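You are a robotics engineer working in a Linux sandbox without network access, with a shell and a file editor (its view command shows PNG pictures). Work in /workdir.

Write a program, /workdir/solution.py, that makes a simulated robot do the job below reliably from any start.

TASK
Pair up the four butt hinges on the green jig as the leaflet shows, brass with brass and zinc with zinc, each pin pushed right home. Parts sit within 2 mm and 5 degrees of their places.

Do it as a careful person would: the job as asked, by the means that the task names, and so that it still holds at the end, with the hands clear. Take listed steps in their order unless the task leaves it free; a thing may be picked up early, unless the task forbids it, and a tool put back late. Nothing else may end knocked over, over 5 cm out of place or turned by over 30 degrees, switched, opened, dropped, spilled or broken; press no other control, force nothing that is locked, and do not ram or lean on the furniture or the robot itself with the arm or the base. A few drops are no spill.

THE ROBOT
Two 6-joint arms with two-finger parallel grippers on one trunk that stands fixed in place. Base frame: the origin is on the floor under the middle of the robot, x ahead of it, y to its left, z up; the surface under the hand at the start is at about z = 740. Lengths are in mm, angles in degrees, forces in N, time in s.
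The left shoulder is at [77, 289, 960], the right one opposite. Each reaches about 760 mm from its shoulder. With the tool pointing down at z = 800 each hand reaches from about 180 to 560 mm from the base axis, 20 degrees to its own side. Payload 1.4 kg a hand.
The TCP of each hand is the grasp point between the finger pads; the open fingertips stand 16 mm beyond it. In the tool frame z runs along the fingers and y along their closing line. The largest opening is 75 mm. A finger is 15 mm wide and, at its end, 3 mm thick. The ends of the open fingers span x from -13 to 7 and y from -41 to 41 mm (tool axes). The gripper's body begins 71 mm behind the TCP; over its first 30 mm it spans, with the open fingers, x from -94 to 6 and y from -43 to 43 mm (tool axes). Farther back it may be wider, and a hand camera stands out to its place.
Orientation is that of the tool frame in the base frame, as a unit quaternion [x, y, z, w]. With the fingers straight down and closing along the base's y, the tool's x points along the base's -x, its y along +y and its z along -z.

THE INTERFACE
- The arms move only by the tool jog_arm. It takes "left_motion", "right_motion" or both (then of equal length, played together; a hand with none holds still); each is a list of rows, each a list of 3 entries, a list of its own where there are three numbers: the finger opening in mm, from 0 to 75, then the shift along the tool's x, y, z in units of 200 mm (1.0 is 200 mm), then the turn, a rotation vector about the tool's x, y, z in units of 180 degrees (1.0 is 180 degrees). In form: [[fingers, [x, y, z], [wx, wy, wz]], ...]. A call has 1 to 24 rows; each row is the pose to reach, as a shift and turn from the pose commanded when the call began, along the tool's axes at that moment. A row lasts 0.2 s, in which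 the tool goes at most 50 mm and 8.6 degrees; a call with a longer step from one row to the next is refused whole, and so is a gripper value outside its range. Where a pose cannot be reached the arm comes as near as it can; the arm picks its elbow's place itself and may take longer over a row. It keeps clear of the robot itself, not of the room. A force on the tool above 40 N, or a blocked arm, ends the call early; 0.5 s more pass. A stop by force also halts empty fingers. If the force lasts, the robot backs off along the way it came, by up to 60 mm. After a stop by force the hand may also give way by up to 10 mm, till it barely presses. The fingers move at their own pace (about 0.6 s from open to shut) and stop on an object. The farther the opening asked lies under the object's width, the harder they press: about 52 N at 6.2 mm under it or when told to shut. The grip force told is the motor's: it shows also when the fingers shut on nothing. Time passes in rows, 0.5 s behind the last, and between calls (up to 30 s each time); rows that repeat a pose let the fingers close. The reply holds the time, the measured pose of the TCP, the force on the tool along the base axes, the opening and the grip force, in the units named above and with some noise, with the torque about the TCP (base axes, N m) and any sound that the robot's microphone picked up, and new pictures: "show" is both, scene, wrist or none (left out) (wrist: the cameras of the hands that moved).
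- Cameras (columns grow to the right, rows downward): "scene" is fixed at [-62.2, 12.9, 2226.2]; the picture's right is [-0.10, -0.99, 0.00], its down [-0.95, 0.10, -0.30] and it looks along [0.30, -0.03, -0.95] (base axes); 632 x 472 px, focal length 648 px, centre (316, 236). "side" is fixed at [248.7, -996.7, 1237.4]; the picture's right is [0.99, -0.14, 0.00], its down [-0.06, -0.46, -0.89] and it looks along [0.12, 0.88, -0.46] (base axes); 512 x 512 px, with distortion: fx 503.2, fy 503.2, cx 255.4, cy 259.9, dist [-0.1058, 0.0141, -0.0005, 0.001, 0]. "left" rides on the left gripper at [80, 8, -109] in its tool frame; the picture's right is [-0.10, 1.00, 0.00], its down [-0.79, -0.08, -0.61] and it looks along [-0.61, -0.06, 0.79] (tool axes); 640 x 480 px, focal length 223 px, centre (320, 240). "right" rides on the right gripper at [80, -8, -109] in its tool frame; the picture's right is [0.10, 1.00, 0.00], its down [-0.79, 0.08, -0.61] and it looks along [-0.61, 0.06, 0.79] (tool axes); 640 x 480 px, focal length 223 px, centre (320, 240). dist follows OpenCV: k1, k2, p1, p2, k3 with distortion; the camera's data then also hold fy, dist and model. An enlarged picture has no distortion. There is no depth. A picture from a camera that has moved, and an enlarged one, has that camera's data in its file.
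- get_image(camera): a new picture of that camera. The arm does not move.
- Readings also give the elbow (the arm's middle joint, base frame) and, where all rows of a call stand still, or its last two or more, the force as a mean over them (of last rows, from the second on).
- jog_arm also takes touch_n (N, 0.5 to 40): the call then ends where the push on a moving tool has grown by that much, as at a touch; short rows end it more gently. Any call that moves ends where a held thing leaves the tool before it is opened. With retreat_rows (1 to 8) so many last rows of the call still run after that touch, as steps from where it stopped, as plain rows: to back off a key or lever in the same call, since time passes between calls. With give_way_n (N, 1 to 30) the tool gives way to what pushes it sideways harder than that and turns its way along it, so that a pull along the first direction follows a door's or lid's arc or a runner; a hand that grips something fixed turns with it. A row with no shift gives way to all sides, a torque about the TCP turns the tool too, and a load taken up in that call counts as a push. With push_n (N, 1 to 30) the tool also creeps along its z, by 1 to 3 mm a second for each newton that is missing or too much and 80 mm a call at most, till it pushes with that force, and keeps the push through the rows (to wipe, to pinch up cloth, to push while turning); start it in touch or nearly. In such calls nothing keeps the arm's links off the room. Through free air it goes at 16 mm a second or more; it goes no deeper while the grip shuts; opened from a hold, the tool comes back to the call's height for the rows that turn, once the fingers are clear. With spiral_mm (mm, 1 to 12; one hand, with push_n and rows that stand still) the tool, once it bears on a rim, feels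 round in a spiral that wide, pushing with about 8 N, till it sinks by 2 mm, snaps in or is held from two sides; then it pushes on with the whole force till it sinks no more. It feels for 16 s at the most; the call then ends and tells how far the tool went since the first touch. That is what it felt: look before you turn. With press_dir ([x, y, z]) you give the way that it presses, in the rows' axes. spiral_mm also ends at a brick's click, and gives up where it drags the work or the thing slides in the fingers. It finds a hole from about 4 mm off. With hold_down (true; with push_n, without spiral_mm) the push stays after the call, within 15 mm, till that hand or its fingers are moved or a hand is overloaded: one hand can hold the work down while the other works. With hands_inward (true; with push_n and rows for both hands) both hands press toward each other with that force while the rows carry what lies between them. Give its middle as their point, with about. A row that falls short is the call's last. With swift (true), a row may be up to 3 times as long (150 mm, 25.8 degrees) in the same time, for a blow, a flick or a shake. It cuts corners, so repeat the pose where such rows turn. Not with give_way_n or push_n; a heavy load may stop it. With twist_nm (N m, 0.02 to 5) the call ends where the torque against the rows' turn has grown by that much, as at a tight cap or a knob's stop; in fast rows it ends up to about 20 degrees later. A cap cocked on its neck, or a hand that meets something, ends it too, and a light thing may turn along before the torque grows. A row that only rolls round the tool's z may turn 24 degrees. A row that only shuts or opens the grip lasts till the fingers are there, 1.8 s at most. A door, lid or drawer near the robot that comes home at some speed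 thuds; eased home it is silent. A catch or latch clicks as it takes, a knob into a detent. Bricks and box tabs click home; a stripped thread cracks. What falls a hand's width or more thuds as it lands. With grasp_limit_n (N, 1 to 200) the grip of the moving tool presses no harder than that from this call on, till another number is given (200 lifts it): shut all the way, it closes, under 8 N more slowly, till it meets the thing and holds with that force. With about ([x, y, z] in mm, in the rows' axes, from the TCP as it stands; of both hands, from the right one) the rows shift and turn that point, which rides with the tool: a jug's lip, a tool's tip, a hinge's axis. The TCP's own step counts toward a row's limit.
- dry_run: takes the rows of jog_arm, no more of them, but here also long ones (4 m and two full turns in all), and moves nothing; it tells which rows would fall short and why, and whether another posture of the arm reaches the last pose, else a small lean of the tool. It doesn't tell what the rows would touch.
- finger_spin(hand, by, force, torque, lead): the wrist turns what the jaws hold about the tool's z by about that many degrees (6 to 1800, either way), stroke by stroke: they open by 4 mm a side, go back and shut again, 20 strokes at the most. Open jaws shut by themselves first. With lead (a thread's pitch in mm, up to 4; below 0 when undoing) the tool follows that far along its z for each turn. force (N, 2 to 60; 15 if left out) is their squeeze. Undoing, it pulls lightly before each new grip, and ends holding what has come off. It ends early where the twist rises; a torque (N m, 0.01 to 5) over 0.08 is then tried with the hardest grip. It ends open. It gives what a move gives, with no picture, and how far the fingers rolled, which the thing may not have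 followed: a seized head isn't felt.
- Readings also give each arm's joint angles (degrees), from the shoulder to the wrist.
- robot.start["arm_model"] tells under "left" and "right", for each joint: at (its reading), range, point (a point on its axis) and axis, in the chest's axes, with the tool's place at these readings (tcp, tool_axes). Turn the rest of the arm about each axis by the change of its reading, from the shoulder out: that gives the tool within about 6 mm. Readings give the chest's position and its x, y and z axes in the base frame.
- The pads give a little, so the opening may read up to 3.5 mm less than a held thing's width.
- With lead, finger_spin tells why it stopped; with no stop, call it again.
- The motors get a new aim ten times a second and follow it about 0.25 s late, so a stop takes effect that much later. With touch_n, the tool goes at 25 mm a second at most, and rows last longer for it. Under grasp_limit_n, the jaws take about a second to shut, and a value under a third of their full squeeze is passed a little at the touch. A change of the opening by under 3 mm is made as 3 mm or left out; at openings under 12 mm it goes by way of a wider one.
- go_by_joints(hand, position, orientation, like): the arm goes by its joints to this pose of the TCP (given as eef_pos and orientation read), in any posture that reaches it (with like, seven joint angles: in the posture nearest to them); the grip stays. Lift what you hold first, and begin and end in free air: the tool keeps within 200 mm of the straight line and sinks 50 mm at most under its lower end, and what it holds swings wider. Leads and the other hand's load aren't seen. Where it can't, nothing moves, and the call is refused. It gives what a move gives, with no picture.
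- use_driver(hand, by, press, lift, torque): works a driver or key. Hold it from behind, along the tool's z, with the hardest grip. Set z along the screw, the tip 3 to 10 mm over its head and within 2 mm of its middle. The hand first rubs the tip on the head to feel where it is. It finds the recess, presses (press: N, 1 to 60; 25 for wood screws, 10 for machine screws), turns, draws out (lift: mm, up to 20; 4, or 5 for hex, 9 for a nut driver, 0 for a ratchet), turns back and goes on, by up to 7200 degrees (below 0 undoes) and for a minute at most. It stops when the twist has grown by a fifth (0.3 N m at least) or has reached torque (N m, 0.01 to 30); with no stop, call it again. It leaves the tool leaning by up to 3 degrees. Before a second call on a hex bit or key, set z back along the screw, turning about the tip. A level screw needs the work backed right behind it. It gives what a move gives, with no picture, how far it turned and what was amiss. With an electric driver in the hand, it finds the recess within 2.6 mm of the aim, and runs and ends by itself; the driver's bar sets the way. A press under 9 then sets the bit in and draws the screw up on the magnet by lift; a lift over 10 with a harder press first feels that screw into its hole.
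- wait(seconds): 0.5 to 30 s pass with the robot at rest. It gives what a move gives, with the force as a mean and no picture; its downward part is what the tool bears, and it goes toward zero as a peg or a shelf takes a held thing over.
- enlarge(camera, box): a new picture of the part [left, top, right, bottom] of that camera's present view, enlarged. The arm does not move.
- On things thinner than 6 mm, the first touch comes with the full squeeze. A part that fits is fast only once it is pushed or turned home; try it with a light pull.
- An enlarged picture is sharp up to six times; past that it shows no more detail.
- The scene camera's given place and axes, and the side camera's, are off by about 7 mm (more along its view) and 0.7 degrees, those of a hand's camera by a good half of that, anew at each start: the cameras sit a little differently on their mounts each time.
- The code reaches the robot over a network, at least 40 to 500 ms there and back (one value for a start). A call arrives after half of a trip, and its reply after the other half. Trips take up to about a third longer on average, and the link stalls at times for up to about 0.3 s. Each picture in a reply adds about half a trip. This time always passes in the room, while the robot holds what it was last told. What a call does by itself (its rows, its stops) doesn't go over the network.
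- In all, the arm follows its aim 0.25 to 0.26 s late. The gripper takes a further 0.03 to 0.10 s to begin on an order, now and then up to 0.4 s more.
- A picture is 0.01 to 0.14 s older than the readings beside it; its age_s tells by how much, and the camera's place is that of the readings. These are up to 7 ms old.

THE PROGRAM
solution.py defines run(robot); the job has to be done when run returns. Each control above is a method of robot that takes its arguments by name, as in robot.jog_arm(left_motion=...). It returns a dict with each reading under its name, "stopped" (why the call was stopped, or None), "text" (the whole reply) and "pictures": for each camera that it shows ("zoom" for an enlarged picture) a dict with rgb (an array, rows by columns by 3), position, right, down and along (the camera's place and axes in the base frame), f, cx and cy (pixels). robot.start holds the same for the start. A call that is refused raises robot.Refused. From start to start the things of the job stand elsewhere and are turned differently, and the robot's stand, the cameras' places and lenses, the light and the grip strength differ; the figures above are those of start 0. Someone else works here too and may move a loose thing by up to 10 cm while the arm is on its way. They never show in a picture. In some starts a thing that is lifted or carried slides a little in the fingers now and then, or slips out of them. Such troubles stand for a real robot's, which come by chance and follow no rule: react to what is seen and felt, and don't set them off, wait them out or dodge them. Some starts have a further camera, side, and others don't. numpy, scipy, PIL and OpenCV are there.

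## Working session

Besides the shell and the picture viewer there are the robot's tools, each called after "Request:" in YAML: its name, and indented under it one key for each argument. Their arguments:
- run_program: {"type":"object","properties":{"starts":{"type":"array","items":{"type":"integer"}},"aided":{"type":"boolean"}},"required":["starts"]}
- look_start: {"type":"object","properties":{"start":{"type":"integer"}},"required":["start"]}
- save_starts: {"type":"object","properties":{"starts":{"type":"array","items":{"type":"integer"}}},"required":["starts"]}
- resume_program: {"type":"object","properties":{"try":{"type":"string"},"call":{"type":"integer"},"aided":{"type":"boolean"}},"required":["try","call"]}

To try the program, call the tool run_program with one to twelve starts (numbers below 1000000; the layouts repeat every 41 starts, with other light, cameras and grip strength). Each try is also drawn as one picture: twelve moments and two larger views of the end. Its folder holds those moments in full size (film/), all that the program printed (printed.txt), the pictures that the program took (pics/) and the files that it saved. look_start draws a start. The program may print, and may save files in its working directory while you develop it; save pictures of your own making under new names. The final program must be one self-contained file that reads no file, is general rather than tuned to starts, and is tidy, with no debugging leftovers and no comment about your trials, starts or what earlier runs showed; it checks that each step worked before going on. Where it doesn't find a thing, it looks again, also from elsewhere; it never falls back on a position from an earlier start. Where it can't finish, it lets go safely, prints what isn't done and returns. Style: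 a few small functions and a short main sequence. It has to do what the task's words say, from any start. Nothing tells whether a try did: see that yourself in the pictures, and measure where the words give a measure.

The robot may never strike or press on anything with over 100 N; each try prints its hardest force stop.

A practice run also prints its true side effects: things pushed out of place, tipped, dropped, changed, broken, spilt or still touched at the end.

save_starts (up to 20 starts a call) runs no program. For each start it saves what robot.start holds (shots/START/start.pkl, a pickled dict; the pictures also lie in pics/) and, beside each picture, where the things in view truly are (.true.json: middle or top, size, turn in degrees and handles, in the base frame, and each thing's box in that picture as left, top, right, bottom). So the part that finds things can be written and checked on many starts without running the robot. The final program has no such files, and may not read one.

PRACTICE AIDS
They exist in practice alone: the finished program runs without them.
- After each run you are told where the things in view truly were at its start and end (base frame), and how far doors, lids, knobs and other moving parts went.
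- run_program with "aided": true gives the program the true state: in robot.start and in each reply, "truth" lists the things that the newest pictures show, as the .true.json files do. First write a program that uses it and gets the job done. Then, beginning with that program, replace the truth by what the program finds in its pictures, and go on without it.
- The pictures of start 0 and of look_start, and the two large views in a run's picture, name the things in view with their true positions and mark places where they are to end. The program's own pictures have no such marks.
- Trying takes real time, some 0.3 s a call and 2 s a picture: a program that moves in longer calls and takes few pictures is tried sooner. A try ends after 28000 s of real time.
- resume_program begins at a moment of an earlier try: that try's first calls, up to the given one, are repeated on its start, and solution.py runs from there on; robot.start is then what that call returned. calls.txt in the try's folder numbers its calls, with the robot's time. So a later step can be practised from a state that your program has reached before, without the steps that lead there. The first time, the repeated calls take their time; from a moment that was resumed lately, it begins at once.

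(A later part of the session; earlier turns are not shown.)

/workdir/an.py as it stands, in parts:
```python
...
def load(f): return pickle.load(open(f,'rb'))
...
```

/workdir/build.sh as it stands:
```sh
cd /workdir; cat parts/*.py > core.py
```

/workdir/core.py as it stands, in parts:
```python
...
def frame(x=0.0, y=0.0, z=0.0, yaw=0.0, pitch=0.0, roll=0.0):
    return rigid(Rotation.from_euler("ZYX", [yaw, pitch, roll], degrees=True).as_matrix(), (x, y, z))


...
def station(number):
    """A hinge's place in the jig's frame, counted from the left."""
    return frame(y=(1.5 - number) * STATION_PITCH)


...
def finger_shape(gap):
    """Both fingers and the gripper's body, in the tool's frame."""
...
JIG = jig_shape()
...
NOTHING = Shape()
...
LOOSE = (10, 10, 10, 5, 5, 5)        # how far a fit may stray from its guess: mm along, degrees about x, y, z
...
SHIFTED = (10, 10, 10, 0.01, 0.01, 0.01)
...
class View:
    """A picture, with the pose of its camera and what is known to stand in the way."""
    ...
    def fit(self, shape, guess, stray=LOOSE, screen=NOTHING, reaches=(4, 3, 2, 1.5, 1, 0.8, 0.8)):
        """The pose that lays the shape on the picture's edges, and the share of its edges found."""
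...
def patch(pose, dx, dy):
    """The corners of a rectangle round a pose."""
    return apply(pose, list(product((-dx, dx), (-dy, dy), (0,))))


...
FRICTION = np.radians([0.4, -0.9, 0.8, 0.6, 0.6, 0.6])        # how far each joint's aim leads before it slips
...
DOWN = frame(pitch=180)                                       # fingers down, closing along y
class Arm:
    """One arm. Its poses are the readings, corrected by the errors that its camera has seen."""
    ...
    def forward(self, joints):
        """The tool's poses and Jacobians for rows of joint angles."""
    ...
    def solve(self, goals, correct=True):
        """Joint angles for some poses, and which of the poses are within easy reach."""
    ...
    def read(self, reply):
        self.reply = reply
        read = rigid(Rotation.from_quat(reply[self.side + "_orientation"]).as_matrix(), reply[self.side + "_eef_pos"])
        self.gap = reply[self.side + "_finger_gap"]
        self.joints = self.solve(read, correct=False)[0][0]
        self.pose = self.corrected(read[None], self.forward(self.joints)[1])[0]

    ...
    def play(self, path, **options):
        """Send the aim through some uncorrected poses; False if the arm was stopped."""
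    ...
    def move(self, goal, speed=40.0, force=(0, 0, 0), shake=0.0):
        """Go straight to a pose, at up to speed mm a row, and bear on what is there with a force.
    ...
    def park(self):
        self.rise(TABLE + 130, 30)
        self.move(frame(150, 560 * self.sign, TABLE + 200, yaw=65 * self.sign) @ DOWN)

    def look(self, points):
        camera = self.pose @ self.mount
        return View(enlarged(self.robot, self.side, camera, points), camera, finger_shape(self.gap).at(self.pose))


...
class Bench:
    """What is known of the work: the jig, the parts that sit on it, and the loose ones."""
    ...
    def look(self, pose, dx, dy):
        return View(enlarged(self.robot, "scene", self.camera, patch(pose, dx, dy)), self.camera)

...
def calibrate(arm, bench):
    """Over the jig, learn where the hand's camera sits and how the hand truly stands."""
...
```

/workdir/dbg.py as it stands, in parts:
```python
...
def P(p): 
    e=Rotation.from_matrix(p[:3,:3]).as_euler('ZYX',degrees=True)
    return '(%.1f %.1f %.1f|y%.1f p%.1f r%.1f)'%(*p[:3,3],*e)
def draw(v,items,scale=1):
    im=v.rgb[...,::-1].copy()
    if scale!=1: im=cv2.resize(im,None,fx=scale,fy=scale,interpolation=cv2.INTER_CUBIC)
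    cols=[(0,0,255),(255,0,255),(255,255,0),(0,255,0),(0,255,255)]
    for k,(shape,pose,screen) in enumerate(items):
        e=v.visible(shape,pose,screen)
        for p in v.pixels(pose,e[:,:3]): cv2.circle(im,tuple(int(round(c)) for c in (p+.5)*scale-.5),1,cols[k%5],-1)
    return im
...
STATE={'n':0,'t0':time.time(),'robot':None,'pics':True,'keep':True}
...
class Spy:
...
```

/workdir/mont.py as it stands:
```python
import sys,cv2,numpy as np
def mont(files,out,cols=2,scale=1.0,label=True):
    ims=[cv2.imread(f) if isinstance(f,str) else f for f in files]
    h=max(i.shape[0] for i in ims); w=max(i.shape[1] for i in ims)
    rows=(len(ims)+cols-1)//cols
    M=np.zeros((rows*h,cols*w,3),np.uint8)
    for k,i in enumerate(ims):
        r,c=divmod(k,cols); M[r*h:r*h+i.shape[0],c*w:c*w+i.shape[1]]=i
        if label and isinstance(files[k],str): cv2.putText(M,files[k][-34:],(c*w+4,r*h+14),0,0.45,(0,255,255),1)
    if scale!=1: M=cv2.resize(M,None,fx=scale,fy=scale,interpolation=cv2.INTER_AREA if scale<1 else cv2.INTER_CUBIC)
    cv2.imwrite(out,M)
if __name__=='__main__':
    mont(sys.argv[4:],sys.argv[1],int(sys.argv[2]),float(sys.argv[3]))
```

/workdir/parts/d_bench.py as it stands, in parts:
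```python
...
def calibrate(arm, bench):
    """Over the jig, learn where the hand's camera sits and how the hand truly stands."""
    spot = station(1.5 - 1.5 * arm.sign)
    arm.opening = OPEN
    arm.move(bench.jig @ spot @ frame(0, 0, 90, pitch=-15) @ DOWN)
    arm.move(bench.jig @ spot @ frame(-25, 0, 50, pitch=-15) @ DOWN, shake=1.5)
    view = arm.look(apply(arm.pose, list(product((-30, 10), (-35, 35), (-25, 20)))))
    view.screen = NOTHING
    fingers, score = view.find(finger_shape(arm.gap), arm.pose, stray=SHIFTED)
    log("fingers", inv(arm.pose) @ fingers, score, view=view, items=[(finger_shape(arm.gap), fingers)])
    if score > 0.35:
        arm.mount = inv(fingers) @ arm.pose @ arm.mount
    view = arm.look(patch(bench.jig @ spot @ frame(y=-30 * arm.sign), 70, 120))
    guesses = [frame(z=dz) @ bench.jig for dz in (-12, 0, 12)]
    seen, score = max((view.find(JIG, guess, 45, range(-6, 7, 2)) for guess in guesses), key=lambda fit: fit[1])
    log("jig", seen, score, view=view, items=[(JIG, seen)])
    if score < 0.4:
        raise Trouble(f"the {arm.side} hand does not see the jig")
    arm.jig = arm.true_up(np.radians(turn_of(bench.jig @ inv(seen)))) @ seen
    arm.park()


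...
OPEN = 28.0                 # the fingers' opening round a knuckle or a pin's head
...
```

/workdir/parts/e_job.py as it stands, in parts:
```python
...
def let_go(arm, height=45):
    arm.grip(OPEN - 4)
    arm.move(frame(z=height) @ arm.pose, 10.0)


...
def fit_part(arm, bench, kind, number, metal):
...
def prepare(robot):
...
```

Request:
run_program:
  starts: [0]

```text
start 0: the program ran to its end; ended at 56 s after 23 calls; force stops 0; side effects: none; picture: runs/011_start0/film.png
truly, at the start (base frame, mm): brass two-knuckle leaf middle [309.0, 99.0, 747.0], turned -77.0 degrees; brass one-knuckle leaf middle [333.0, 202.0, 747.0], turned -99.0 degrees; brass hinge pin middle [502.0, 300.0, 766.0], turned -93.0 degrees; brass two-knuckle leaf middle [482.0, 393.0, 747.0], turned -71.0 degrees; brass one-knuckle leaf middle [376.0, 450.0, 747.0], turned -166.0 degrees; brass hinge pin middle [500.0, 250.0, 766.0], turned -93.0 degrees; zinc two-knuckle leaf middle [295.0, -211.0, 747.0], turned -99.0 degrees; zinc one-knuckle leaf middle [257.0, -340.0, 747.0], turned 61.0 degrees; zinc hinge pin middle [559.0, -346.0, 766.0], turned -82.0 degrees; zinc two-knuckle leaf middle [366.0, -398.0, 747.0], turned -161.0 degrees; zinc one-knuckle leaf middle [352.0, -530.0, 747.0], turned -44.0 degrees; zinc hinge pin middle [565.0, -395.0, 766.0], turned -82.0 degrees; brass pin rest middle [507.0, 275.0, 753.0], turned -93.0 degrees; butt hinge leaflet middle [704.0, 34.0, 873.0], turned -82.0 degrees; zinc pin rest middle [567.0, -370.0, 753.0], turned -82.0 degrees
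truly, at the end (base frame, mm): brass two-knuckle leaf middle [248.0, 45.0, 747.0], turned -78.0 degrees; brass one-knuckle leaf middle [333.0, 202.0, 747.0], turned -99.0 degrees; brass hinge pin middle [502.0, 300.0, 766.0], turned -93.0 degrees; brass two-knuckle leaf middle [482.0, 393.0, 747.0], turned -71.0 degrees; brass one-knuckle leaf middle [376.0, 450.0, 747.0], turned -166.0 degrees; brass hinge pin middle [500.0, 250.0, 766.0], turned -93.0 degrees; zinc two-knuckle leaf middle [295.0, -211.0, 747.0], turned -99.0 degrees; zinc one-knuckle leaf middle [257.0, -340.0, 747.0], turned 61.0 degrees; zinc hinge pin middle [559.0, -346.0, 766.0], turned -82.0 degrees; zinc two-knuckle leaf middle [366.0, -398.0, 747.0], turned -161.0 degrees; zinc one-knuckle leaf middle [352.0, -530.0, 747.0], turned -44.0 degrees; zinc hinge pin middle [565.0, -395.0, 766.0], turned -82.0 degrees; brass pin rest middle [507.0, 275.0, 753.0], turned -93.0 degrees; butt hinge leaflet middle [704.0, 34.0, 873.0], turned -82.0 degrees
```

```bash
cd /workdir/runs/011_start0; cat out.txt; cat > /workdir/v.sh <<'E'
#!/bin/sh
# v.sh rundir cols scale n1 n2 ...
d=$1; c=$2; s=$3; shift 3; f=""; for n in "$@"; do f="$f $(printf 'v%03d.jpg' $n)"; done
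cd /workdir/runs/$d* && python3 /workdir/mont.py /workdir/m.png $c $s $f
E
sh /workdir/v.sh 011 3 0.7 1 2 3 4 5
```

```text
  19 c8 fingers #1 (-3.0 0.5 3.0|y0.0 p0.0 r-0.0) 0.53
  19 c9 jig #2 (436.7 -51.1 767.3|y0.0 p0.1 r0.4) 0.68
  34 c14 fingers #3 (-3.4 2.6 1.2|y-0.0 p-0.0 r0.0) 0.72
  34 c15 jig #4 (434.1 -49.4 769.2|y0.3 p1.3 r1.2) 0.75
  41 c18 survey  [one (337.0 221.0 740.0|y-9.3 p0.0 r-0.0) 0.83] [one (396.9 455.2 740.0|y-76.4 p0.0 r-0.0) 0.80] [two (489.7 375.2 740.0|y18.4 p-0.0 r0.0) 0.69] [two (313.8 79.7 740.0|y12.4 p0.0 r0.0) 0.69] [rest (508.2 274.7 740.0|y-2.7 p-0.0 r0.0) 0.65]
  41 c18 plan  [0.00 (20.6 0.0 19.8|y180.0 p15.0 r180.0) None]
  52 c21 locate #5 (313.6 78.7 739.4|y12.5 p0.3 r0.5) 0.74
  56 c23 locate #6 (310.7 72.6 740.0|y5.0 p2.9 r-0.6) 0.09
TROUBLE the part is not where it was
real 46.55590844154358
```

View /workdir/m.png

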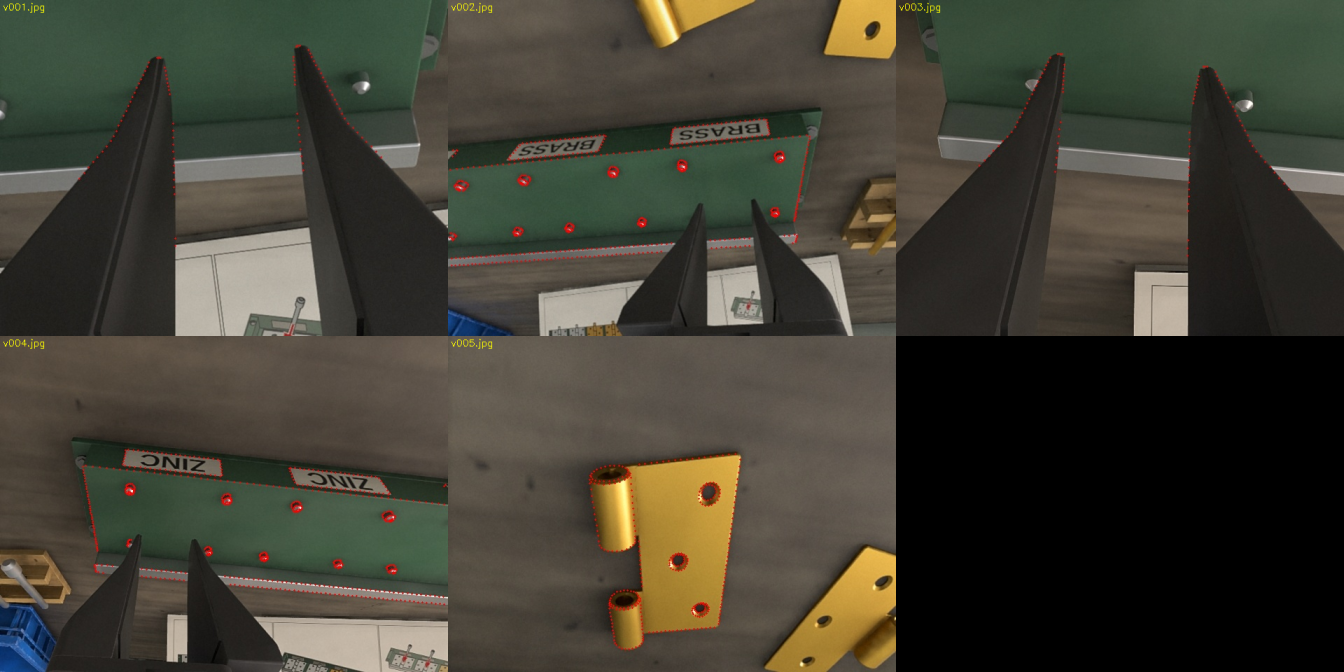

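```bash
cd /workdir
python3 - <<'E'
p='/workdir/parts/d_bench.py'; s=open(p).read()
s=s.replace("    arm.opening = OPEN\n    arm.move(bench.jig @ spot","    arm.opening = 60.0\n    arm.move(bench.jig @ spot").replace("(-30, 10), (-35, 35), (-25, 20)","(-30, 10), (-48, 48), (-25, 20)")
open(p,'w').write(s)
p='/workdir/parts/e_job.py'; s=open(p).read()
s+='''

def try_to_fit(arm, bench, kind, number, metal):
    for _ in range(4):
        try:
            return fit_part(arm, bench, kind, number, metal)
        except Trouble as trouble:
            print(f"{metal} {kind} for station {number + 1}: {trouble}")
            let_go(arm)
            arm.park()
'''
open(p,'w').write(s)
E
sh build.sh
cat > solution.py <<'E'
import sys,pickle; sys.path.insert(0,'/workdir')
from dbg import *
def run(robot):
    robot=Spy(robot)
    arms,bench=prepare(robot)
    for kind,n in(('two',0),('one',0)):
        try_to_fit(arms[n//2],bench,kind,n,('brass','zinc')[n//2])
    print('real',time.time()-STATE['t0'])
E
```

```text
(no output)
```

Request:
run_program:
  starts: [0]

```text
start 0: the program ran to its end; ended at 219 s after 97 calls; force stops 0; side effects: none; picture: runs/012_start0/film.png
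truly, at the start (base frame, mm): brass two-knuckle leaf middle [309.0, 99.0, 747.0], turned -77.0 degrees; brass one-knuckle leaf middle [333.0, 202.0, 747.0], turned -99.0 degrees; brass hinge pin middle [502.0, 300.0, 766.0], turned -93.0 degrees; brass two-knuckle leaf middle [482.0, 393.0, 747.0], turned -71.0 degrees; brass one-knuckle leaf middle [376.0, 450.0, 747.0], turned -166.0 degrees; brass hinge pin middle [500.0, 250.0, 766.0], turned -93.0 degrees; zinc two-knuckle leaf middle [295.0, -211.0, 747.0], turned -99.0 degrees; zinc one-knuckle leaf middle [257.0, -340.0, 747.0], turned 61.0 degrees; zinc hinge pin middle [559.0, -346.0, 766.0], turned -82.0 degrees; zinc two-knuckle leaf middle [366.0, -398.0, 747.0], turned -161.0 degrees; zinc one-knuckle leaf middle [352.0, -530.0, 747.0], turned -44.0 degrees; zinc hinge pin middle [565.0, -395.0, 766.0], turned -82.0 degrees; brass pin rest middle [507.0, 275.0, 753.0], turned -93.0 degrees; butt hinge leaflet middle [704.0, 34.0, 873.0], turned -82.0 degrees; zinc pin rest middle [567.0, -370.0, 753.0], turned -82.0 degrees
truly, at the end (base frame, mm): brass two-knuckle leaf middle [435.0, 129.0, 777.0], turned -90.0 degrees; brass one-knuckle leaf middle [435.0, 90.0, 777.0], turned -90.0 degrees; brass hinge pin middle [502.0, 300.0, 766.0], turned -93.0 degrees; brass two-knuckle leaf middle [482.0, 393.0, 747.0], turned -71.0 degrees; brass one-knuckle leaf middle [376.0, 450.0, 747.0], turned -166.0 degrees; brass hinge pin middle [500.0, 250.0, 766.0], turned -93.0 degrees; zinc two-knuckle leaf middle [295.0, -211.0, 747.0], turned -99.0 degrees; zinc one-knuckle leaf middle [257.0, -340.0, 747.0], turned 61.0 degrees; zinc hinge pin middle [559.0, -346.0, 766.0], turned -82.0 degrees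; zinc two-knuckle leaf middle [366.0, -398.0, 747.0], turned -161.0 degrees; zinc one-knuckle leaf middle [352.0, -530.0, 747.0], turned -44.0 degrees; zinc hinge pin middle [565.0, -395.0, 766.0], turned -82.0 degrees
```

```bash
cd /workdir/runs/012_start0; cut -c1-170 out.txt
```

```text
  19 c8 fingers #1 (-3.0 0.4 2.9|y0.0 p0.0 r-0.0) 0.69
  19 c9 jig #2 (436.8 -51.1 767.1|y-0.0 p0.1 r0.4) 0.69
  34 c14 fingers #3 (-3.5 2.7 1.5|y-0.0 p-0.0 r0.0) 0.81
  34 c15 jig #4 (434.2 -49.6 769.5|y0.2 p1.3 r1.2) 0.75
  41 c18 survey  [one (337.1 220.9 740.0|y-9.3 p0.0 r-0.0) 0.83] [one (396.9 455.1 740.0|y-76.4 p0.0 r-0.0) 0.80] [two (489.8 375.1 740.0|y18.5 p-0.0 r0.0) 0.70] [two (31
  41 c18 plan  [0.00 (20.6 0.0 19.8|y180.0 p15.0 r180.0) None]
  52 c21 locate #5 (313.6 78.5 738.9|y12.6 p0.3 r0.5) 0.72
  56 c23 locate #6 (313.8 78.4 739.2|y12.7 p0.4 r0.3) 0.79
  61 c24 down  (-0.5 -0.5 -0.9|y-0.1 p0.1 r0.0)
  62 c25 gripped  13.50 (-0.7 -0.2 -0.9|y-0.1 p0.1 r-0.1)
  64 c27 held #7 (0.7 -0.0 -1.1|y0.3 p-0.1 r-0.1) 0.78
  72 c32 held #8 (0.0 0.0 0.0|y-0.0 p-0.2 r-0.0) 0.73
  72 c32 observe #9 (-0.4 0.6 7.4|y-0.0 p0.3 r0.1) 0.70 (435.6 -52.0 769.0|y-0.2 p-0.0 r-0.0)
  76 c34 held #10 (0.0 0.0 -0.1|y-0.1 p-0.2 r0.1) 0.72
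  76 c34 observe #11 (-1.6 1.7 7.3|y0.0 p0.1 r0.3) 0.69 (436.2 -51.5 768.9|y-0.1 p-0.1 r-0.1)
  80 c36 held #12 (-0.0 0.0 0.0|y0.0 p0.0 r0.1) 0.74
  80 c36 observe #13 (-0.5 0.1 8.3|y-0.1 p0.1 r0.3) 0.71 (436.4 -51.6 769.2|y-0.1 p-0.0 r-0.1)
  86 c38 held #14 (0.0 0.1 -0.1|y-0.1 p-0.1 r0.3) 0.71
  86 c38 observe #15 (-0.3 0.2 0.5|y-0.0 p-0.1 r0.3) 0.70 (435.9 -51.8 768.8|y-0.1 p0.1 r-0.1)
  95 c43 survey  [one (337.1 220.9 740.0|y-9.3 p0.0 r-0.0) 0.82] [one (396.9 455.0 740.0|y-76.4 p0.0 r-0.0) 0.80] [two (489.8 375.0 740.0|y18.4 p-0.0 r0.0) 0.69] [rest (5
  95 c43 plan  [0.00 (-3.4 0.0 19.8|y180.0 p15.0 r180.0) None]
 105 c46 locate #16 (337.4 220.1 737.9|y-9.6 p-0.0 r0.1) 0.81
 109 c48 locate #17 (337.4 220.7 738.1|y-9.3 p0.1 r-0.1) 0.81
 114 c49 down  (0.2 -0.2 -1.8|y-0.1 p-0.0 r-0.0)
 115 c50 gripped  13.20 (0.4 -0.1 -1.8|y-0.1 p0.1 r-0.0)
 117 c52 held #18 (0.9 0.1 -1.8|y-0.0 p0.1 r-0.2) 0.83
 125 c57 held #19 (-0.2 0.1 0.1|y-0.1 p0.3 r-0.2) 0.83
 125 c57 observe #20 (-2.0 3.4 16.8|y-0.1 p1.1 r0.2) 0.69 (436.0 -52.1 768.9|y-0.1 p-0.1 r-0.1)
 129 c59 held #21 (-0.1 0.0 0.1|y0.1 p-0.1 r0.1) 0.83
 129 c59 observe #22 (0.8 -1.8 18.1|y-0.0 p-0.1 r0.1) 0.68 (436.2 -52.0 768.7|y-0.1 p-0.2 r0.0)
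 134 c61 held #23 (-0.0 0.0 0.0|y-0.0 p0.1 r-0.1) 0.80
 134 c61 observe #24 (-2.3 0.9 14.9|y-0.1 p0.4 r-0.0) 0.70 (436.9 -51.3 768.8|y0.0 p-0.2 r0.1)
 138 c63 held #25 (0.2 -0.1 -0.2|y-0.1 p-0.0 r-0.0) 0.77
 138 c63 observe #26 (-0.1 0.9 17.4|y0.1 p0.1 r0.1) 0.68 (436.4 -51.6 768.8|y-0.1 p-0.2 r0.0)
 142 c65 held #27 (-0.1 0.0 0.2|y0.1 p-0.1 r0.3) 0.82
 142 c65 observe #28 (-0.5 -1.1 19.0|y0.3 p-0.3 r0.2) 0.69 (437.2 -50.8 768.8|y0.1 p-0.2 r-0.0)
 152 c68 held #29 (0.1 -0.0 -0.0|y-0.1 p-0.3 r-0.0) 0.81
 152 c68 observe #30 (3.0 -1.8 14.2|y-0.3 p-1.0 r-0.6) 0.71 (436.6 -51.0 767.3|y-0.0 p-0.1 r0.1)
 158 c71 held #31 (-0.1 0.1 0.1|y0.1 p-0.1 r-0.0) 0.80
 158 c71 observe #32 (3.3 1.0 19.2|y0.0 p-0.2 r-0.2) 0.69 (436.3 -51.9 769.0|y0.0 p-0.1 r-0.0)
 162 c73 held #33 (-0.0 -0.0 -0.0|y-0.1 p0.2 r-0.1) 0.82
 162 c73 observe #34 (-1.6 0.4 17.2|y0.1 p0.5 r-0.0) 0.68 (436.3 -51.8 768.4|y-0.1 p-0.2 r0.1)
 166 c75 held #35 (-0.1 0.0 -0.0|y0.1 p0.1 r-0.1) 0.80
 166 c75 observe #36 (-0.3 1.3 17.7|y-0.0 p0.2 r0.2) 0.70 (435.8 -52.2 768.6|y-0.2 p-0.2 r0.0)
 171 c77 held #37 (0.1 0.0 0.0|y-0.0 p-0.1 r0.1) 0.82
 171 c77 observe #38 (-0.6 -1.4 16.5|y-0.1 p-0.1 r-0.1) 0.67 (437.5 -50.5 768.5|y0.1 p-0.2 r0.1)
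 175 c79 held #39 (0.0 -0.0 0.1|y0.1 p-0.1 r0.2) 0.83
 175 c79 observe #40 (1.0 0.2 18.8|y-0.1 p-0.3 r0.3) 0.70 (436.0 -51.9 768.6|y-0.1 p-0.1 r0.1)
 185 c82 held #41 (0.1 -0.0 -0.1|y-0.0 p-0.2 r-0.0) 0.81
 185 c82 observe #42 (3.3 -2.4 14.2|y-0.2 p-1.4 r-0.3) 0.67 (436.7 -51.0 767.5|y0.0 p-0.0 r0.1)
 191 c85 held #43 (-0.0 0.0 -0.0|y-0.1 p0.0 r-0.1) 0.81
 191 c85 observe #44 (-0.9 0.1 17.5|y0.0 p0.1 r-0.0) 0.68 (436.6 -51.5 769.0|y0.0 p-0.1 r-0.1)
 195 c87 held #45 (-0.0 -0.0 0.0|y-0.0 p0.0 r0.0) 0.80
 195 c87 observe #46 (2.0 -1.3 19.4|y0.2 p-0.2 r-0.1) 0.67 (436.5 -51.2 768.4|y-0.0 p-0.1 r0.2)
 199 c89 held #47 (0.1 -0.0 -0.1|y-0.0 p-0.0 r-0.1) 0.79
 199 c89 observe #48 (-2.4 1.0 17.3|y0.1 p0.5 r0.1) 0.69 (436.5 -51.1 768.7|y-0.0 p-0.1 r0.0)
 203 c91 held #49 (0.1 -0.0 0.0|y0.0 p-0.1 r0.1) 0.83
 203 c91 observe #50 (0.2 0.1 17.5|y-0.2 p-0.2 r0.1) 0.69 (436.9 -51.1 768.7|y0.0 p-0.3 r0.1)
 210 c93 held #51 (0.1 -0.1 -0.0|y0.3 p0.0 r0.3) 0.76
 210 c93 observe #52 (-0.2 -0.1 0.4|y0.2 p-0.0 r0.2) 0.67 (437.0 -51.0 768.5|y0.1 p-0.0 r-0.1)
real 231.6974172592163
```

```bash
cd /workdir
cat > solution.py <<'E'
import sys,pickle; sys.path.insert(0,'/workdir')
from dbg import *
def run(robot):
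    robot=Spy(robot); STATE['pics']=STATE['keep']=False
    arms=[Arm(robot,'left'),Arm(robot,'right')]
    for a in arms: a.park()
    bench=Bench(robot); a=arms[0]; a.park=lambda:None
    calibrate(a,bench); a.opening=14.
    rng=np.random.default_rng(0); base=a.jig@station(1)@frame(0,0,35,pitch=-15)@DOWN
    a.move(base,shake=2); jig=a.jig; rec=[]
    def js(q): return a.forward(q)[0]
    def dith(end,A,n,w=1):
        k=np.arange(n+1)[:,None]; F=FRICTION*[1,1,1,w,w,w]
        return js(end+A*(1-k/n)*(-1)**k*F)
    def back(end,A,n,ease=1):
        k=np.arange(n+1)[:,None]; F=np.radians([1,-2.2,-1.2,3,1.5,1.5])
        return js(end+A*np.r_[[[1]],(1-k/n)**ease]*F)
    S={'d1.5':lambda e:dith(e,1.5,10),'d2.5':lambda e:dith(e,2.5,16),'d2w':lambda e:dith(e,2,22,1.7),
       'b5':lambda e:back(e,1.3,5),'b12':lambda e:back(e,1.3,12),'b8e':lambda e:back(e,1.5,8,2)}
    for name,f in S.items():
        E=[]
        for t in range(8):
            g=frame(*rng.uniform(-2,2,3))@base; end=a.solve(g)[0][0]
            a.play(f(end)); a.aim=end
            v=a.look(patch(jig@station(1),55,85)); j,sc=v.fit(JIG,jig)
            true=jig@inv(j)@a.pose
            E.append(np.r_[(true-g)[:3,3],(a.pose-g)[:3,3],np.degrees(a.joints-end)*10,np.degrees(a.solve(true)[0][0]-a.joints)*10])
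        E=np.array(E); rec.append((name,E))
        print(name,'true',E[:,:3].mean(0),E[:,:3].std(0),'read',E[:,3:6].std(0),'q*10',E[:,6:12].mean(0),E[:,6:12].std(0),'play',E[:,12:].std(0))
    pickle.dump(rec,open('rec.pkl','wb'))
    print('real',time.time()-STATE['t0'])
E
```

```text
(no output)
```

Request:
run_program:
  starts: [4,9]

```text
start 4: the program ran to its end; ended at 220 s after 106 calls; force stops 0; side effects: none; picture: runs/013_start4/film.png
truly, at the start (base frame, mm): brass two-knuckle leaf middle [395.0, 223.0, 747.0], turned -92.0 degrees; brass one-knuckle leaf middle [352.0, 16.0, 747.0], turned -95.0 degrees; brass hinge pin middle [603.0, 294.0, 766.0], turned -100.0 degrees; brass two-knuckle leaf middle [469.0, 319.0, 747.0], turned 166.0 degrees; brass one-knuckle leaf middle [307.0, 323.0, 747.0], turned -84.0 degrees; brass hinge pin middle [594.0, 245.0, 766.0], turned -100.0 degrees; zinc two-knuckle leaf middle [355.0, -212.0, 747.0], turned -82.0 degrees; zinc one-knuckle leaf middle [401.0, -396.0, 747.0], turned -141.0 degrees; zinc hinge pin middle [590.0, -363.0, 766.0], turned -98.0 degrees; zinc two-knuckle leaf middle [506.0, -532.0, 747.0], turned 178.0 degrees; zinc one-knuckle leaf middle [356.0, -536.0, 747.0], turned -135.0 degrees; zinc hinge pin middle [583.0, -412.0, 766.0], turned -98.0 degrees; brass pin rest middle [604.0, 268.0, 753.0], turned -100.0 degrees; zinc pin rest middle [592.0, -388.0, 753.0], turned -98.0 degrees; butt hinge leaflet middle [696.0, -45.0, 873.0], turned -78.0 degrees
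truly, at the end (base frame, mm): brass two-knuckle leaf middle [395.0, 223.0, 747.0], turned -92.0 degrees; brass one-knuckle leaf middle [352.0, 16.0, 747.0], turned -95.0 degrees; brass hinge pin middle [603.0, 294.0, 766.0], turned -100.0 degrees; brass two-knuckle leaf middle [469.0, 319.0, 747.0], turned 166.0 degrees; brass one-knuckle leaf middle [307.0, 323.0, 747.0], turned -84.0 degrees; brass hinge pin middle [594.0, 245.0, 766.0], turned -100.0 degrees; zinc two-knuckle leaf middle [355.0, -212.0, 747.0], turned -82.0 degrees; zinc one-knuckle leaf middle [401.0, -396.0, 747.0], turned -141.0 degrees; zinc hinge pin middle [590.0, -363.0, 766.0], turned -98.0 degrees; zinc two-knuckle leaf middle [506.0, -532.0, 747.0], turned 178.0 degrees; zinc one-knuckle leaf middle [356.0, -536.0, 747.0], turned -135.0 degrees; zinc hinge pin middle [583.0, -412.0, 766.0], turned -98.0 degrees; butt hinge leaflet middle [696.0, -45.0, 873.0], turned -78.0 degrees; brass pin rest middle [604.0, 268.0, 753.0], turned -100.0 degrees; zinc pin rest middle [592.0, -388.0, 753.0], turned -98.0 degrees

start 9: the program ran to its end; ended at 207 s after 106 calls; force stops 0; side effects: none; picture: runs/013_start9/film.png
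truly, at the start (base frame, mm): brass two-knuckle leaf middle [502.0, 270.0, 747.0], turned -96.0 degrees; brass one-knuckle leaf middle [406.0, 55.0, 747.0], turned 159.0 degrees; brass hinge pin middle [629.0, 338.0, 766.0], turned -74.0 degrees; brass two-knuckle leaf middle [522.0, 366.0, 747.0], turned 89.0 degrees; brass one-knuckle leaf middle [366.0, 380.0, 747.0], turned -123.0 degrees; brass hinge pin middle [642.0, 289.0, 766.0], turned -74.0 degrees; zinc two-knuckle leaf middle [513.0, -340.0, 747.0], turned -109.0 degrees; zinc one-knuckle leaf middle [378.0, -275.0, 747.0], turned -130.0 degrees; zinc hinge pin middle [656.0, -352.0, 766.0], turned -110.0 degrees; zinc two-knuckle leaf middle [491.0, -439.0, 747.0], turned 23.0 degrees; zinc one-knuckle leaf middle [389.0, -476.0, 747.0], turned -100.0 degrees; zinc hinge pin middle [639.0, -399.0, 766.0], turned -110.0 degrees; zinc pin rest middle [653.0, -377.0, 753.0], turned -110.0 degrees; brass pin rest middle [641.0, 315.0, 753.0], turned -74.0 degrees
truly, at the end (base frame, mm): brass two-knuckle leaf middle [502.0, 270.0, 747.0], turned -96.0 degrees; brass one-knuckle leaf middle [406.0, 55.0, 747.0], turned 159.0 degrees; brass hinge pin middle [629.0, 338.0, 766.0], turned -74.0 degrees; brass two-knuckle leaf middle [522.0, 366.0, 747.0], turned 89.0 degrees; brass one-knuckle leaf middle [366.0, 380.0, 747.0], turned -123.0 degrees; brass hinge pin middle [642.0, 289.0, 766.0], turned -74.0 degrees; zinc two-knuckle leaf middle [513.0, -340.0, 747.0], turned -109.0 degrees; zinc one-knuckle leaf middle [378.0, -275.0, 747.0], turned -130.0 degrees; zinc hinge pin middle [656.0, -352.0, 766.0], turned -110.0 degrees; zinc two-knuckle leaf middle [491.0, -439.0, 747.0], turned 23.0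 degrees; zinc one-knuckle leaf middle [389.0, -476.0, 747.0], turned -100.0 degrees; zinc hinge pin middle [639.0, -399.0, 766.0], turned -110.0 degrees; butt hinge leaflet middle [791.0, -60.0, 873.0], turned -79.0 degrees; brass pin rest middle [641.0, 315.0, 753.0], turned -74.0 degrees; zinc pin rest middle [653.0, -377.0, 753.0], turned -110.0 degrees
```

```bash
cd /workdir/runs/; cat 013*/out.txt
```

```text
  19 c8 fingers #1 (3.7 2.4 -0.1|y0.0 p-0.0 r-0.0) 0.83
  19 c9 jig #2 (487.8 -55.8 776.9|y0.7 p-1.4 r-2.2) 0.70
d1.5 true [ 1.  -1.2 -0.2] [0.6 0.8 2.5] read [0.8 0.8 2.5] q*10 [-0.1  1.6 -6.6  2.8 -2.9 -0.6] [0.5 2.  5.  3.7 0.7 0.6] play [0.5 0.9 1.6 1.  0.5 0.5]
d2.5 true [ 0.9 -1.1 -0.2] [0.6 0.9 2. ] read [0.6 0.7 1.9] q*10 [ 0.   1.6 -6.5  3.1 -3.5 -0.4] [0.6 2.1 3.5 2.2 1.2 1.2] play [0.4 0.8 1.5 1.2 0.6 0.4]
d2w true [ 1.4 -1.3  0.1] [0.8 0.5 2. ] read [0.8 0.5 1.9] q*10 [ 0.2  1.6 -6.8  2.3 -2.9 -0.1] [0.3 1.7 2.4 1.8 0.8 1. ] play [0.5 0.7 1.5 1.2 0.8 0.5]
b5 true [ 1.2 -5.1  9.5] [0.8 0.4 1.1] read [0.9 0.4 1.2] q*10 [ 2.9 -7.7 -8.5  6.1  0.9  5.3] [0.6 1.6 3.  2.2 1.3 1.3] play [0.2 0.7 1.6 1.4 0.4 0.5]
b12 true [ 1.8 -5.1  9.5] [0.7 0.6 1.6] read [0.7 0.7 1.6] q*10 [ 2.7 -7.8 -8.4  4.9  1.4  4.6] [0.6 1.8 2.3 2.7 1.2 1.5] play [0.2 0.4 0.8 0.8 0.4 0.7]
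b8e true [ 1.9 -4.9 10.5] [0.4 0.5 0.9] read [0.5 0.5 1. ] q*10 [ 2.6 -9.5 -7.2  4.7  2.   4.9] [0.5 1.3 2.8 2.4 1.7 1.6] play [0.1 0.4 0.9 0.6 0.5 0.5]
real 138.49181699752808
  19 c8 fingers #1 (0.4 -1.0 -14.9|y-0.0 p-0.0 r0.0) 0.39
  19 c9 jig #2 (523.1 -53.1 754.4|y-4.1 p-0.9 r1.7) 0.70
d1.5 true [-17.3   9.6  -1.6] [1.8 1.2 2.1] read [1.8 1.1 2.1] q*10 [  0.4 -19.7  38.  -19.6  -0.3   0.9] [ 0.5 39.2 78.4 39.6  0.8  1. ] play [0.6 3.8 7.6 4.  0.5 0.4]
d2.5 true [-14.5   7.9   1.4] [2.7 1.6 3.9] read [1.9 1.2 4.1] q*10 [  0.2 -33.   65.4 -34.1  -0.1   0.6] [ 0.4 46.4 95.1 48.3  0.7  0.9] play [ 1.7 27.8 50.3 17.7  5.5  1.7]
d2w true [-16.1   8.7  -2.1] [2.5 1.4 1.4] read [2.3 1.5 1.3] q*10 [  0.4 -22.6  42.1 -21.3  -0.    1.4] [ 0.4 39.1 81.3 42.6  0.8  1.1] play [ 0.4  7.7 15.5  8.1  0.5  0.4]
b5 true [-16.8   4.7   6. ] [1.  0.9 2.5] read [1.1 0.8 2.5] q*10 [  4.1 -45.6  71.6 -34.7   4.    4.3] [  0.6  51.9 109.6  54.8   1.8   0.8] play [0.2 3.8 7.3 4.  0.3 0.3]
b12 true [-15.5   4.3   5.7] [3.2 1.7 1.7] read [2.7 1.7 1.6] q*10 [  4.  -24.3  29.5 -13.6   4.4   4.8] [ 0.5 17.6 35.6 19.8  1.7  1.2] play [ 1.6 30.9 64.1 27.2  4.   0.9]
b8e true [-16.8   4.9   7.3] [2.3 1.4 3.7] read [1.8 1.4 3.7] q*10 [  4.2 -41.   65.8 -32.1   5.    4.3] [ 0.6 47.  96.6 48.7  1.2  1.7] play [ 1.6 14.4 29.6  9.9  3.9  0.9]
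real 132.7353813648224
```

```bash
cd /workdir
cat >> dbg.py <<'E'
def loadpic(f):
    d=json.load(open(f[:-4]+'.json')); d['rgb']=cv2.imread(f)[...,::-1].copy(); return d
E
ls runs/013_start9/pics | head -14; cd runs/013_start9/pics; f=$(ls *zoom.png | sed -n 2,3p); python3 /workdir/mont.py /workdir/m.png 2 1 $f; cat ../calls.txt | cut -c1-150 | head -12
```

```text
000_left.json
000_left.png
000_right.json
000_right.png
000_scene.json
000_scene.png
000_side.json
000_side.png
006_zoom.json
006_zoom.png
010_zoom.json
010_zoom.png
011_zoom.json
011_zoom.png
1 0.8 s jog_arm
2 5.0 s jog_arm
3 5.8 s jog_arm
4 9.3 s jog_arm
5 9.5 s enlarge
6 15.3 s jog_arm
7 19.4 s jog_arm
8 19.6 s enlarge
9 19.9 s enlarge
10 26.9 s jog_arm
11 29.8 s jog_arm
12 30.0 s enlarge
```

View /workdir/m.png

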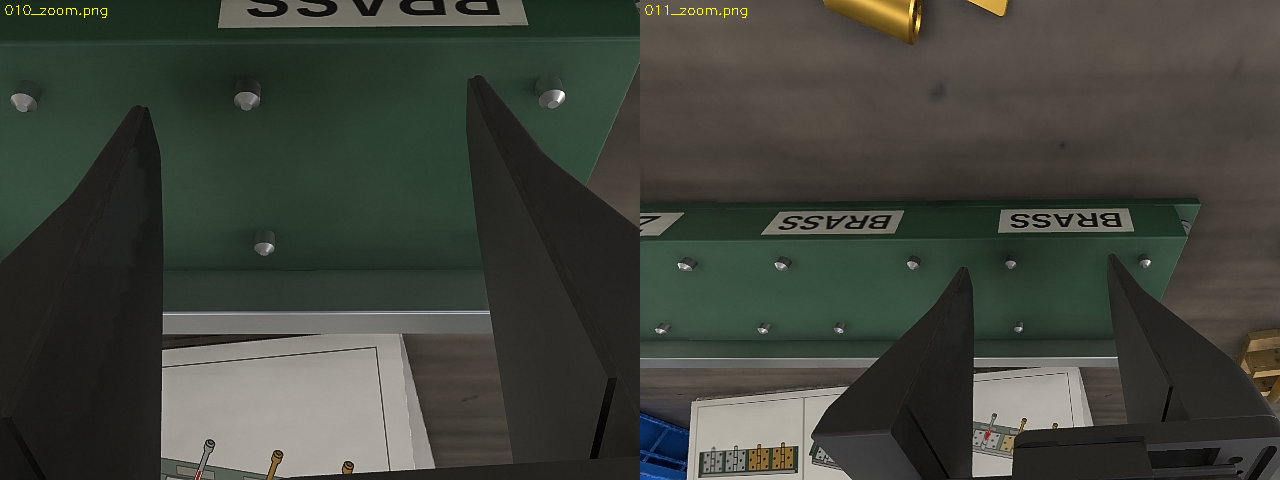

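```bash
cd /workdir; cat > t3.py <<'E'
from dbg import *
from mont import mont
st=pickle.load(open('shots/9/start.pkl','rb'))
class R: start=st
a=Arm(R,'left'); d=loadpic('runs/013_start9/pics/010_zoom.png'); v=View(d,a.mount); fs=finger_shape(60)
r=sorted([v.fit(fs,frame(x,y,z),SHIFTED) for x,y,z in product((-8,-4,0,4,8),(-4,0,4),(-12,-8,-4,0,4,8))],key=lambda r:-r[1])
for p,s in r[:12]: print(P(p),round(s,2))
p2,s2=v.fit(fs,r[0][0],LOOSE); print(P(p2),s2)
mont([draw(v,[(fs,r[0][0],NOTHING)]),draw(v,[(fs,np.eye(4),NOTHING)])],'m.png',2,1)
E
python3 t3.py
```

```text
(7.7 -1.1 -4.3|y-0.0 p0.0 r0.0) 0.77
(7.7 -1.1 -4.3|y-0.0 p0.0 r0.0) 0.77
(7.7 -1.1 -4.3|y-0.0 p0.0 r0.0) 0.77
(7.7 -1.1 -4.3|y-0.0 p0.0 r0.0) 0.77
(7.7 -1.1 -4.3|y-0.0 p0.0 r0.0) 0.77
(7.7 -1.1 -4.3|y-0.0 p0.0 r0.0) 0.77
(7.7 -1.1 -4.3|y-0.0 p0.0 r0.0) 0.77
(7.7 -1.1 -4.3|y-0.0 p0.0 r0.0) 0.77
(7.7 -1.1 -4.3|y-0.0 p0.0 r0.0) 0.77
(7.7 -1.1 -4.3|y-0.0 p0.0 r0.0) 0.77
(7.7 -1.1 -4.3|y-0.0 p0.0 r0.0) 0.77
(7.7 -1.1 -4.3|y-0.0 p0.0 r0.0) 0.77
(7.7 -1.0 -4.2|y0.3 p0.2 r0.4) 0.8555135530074901
```

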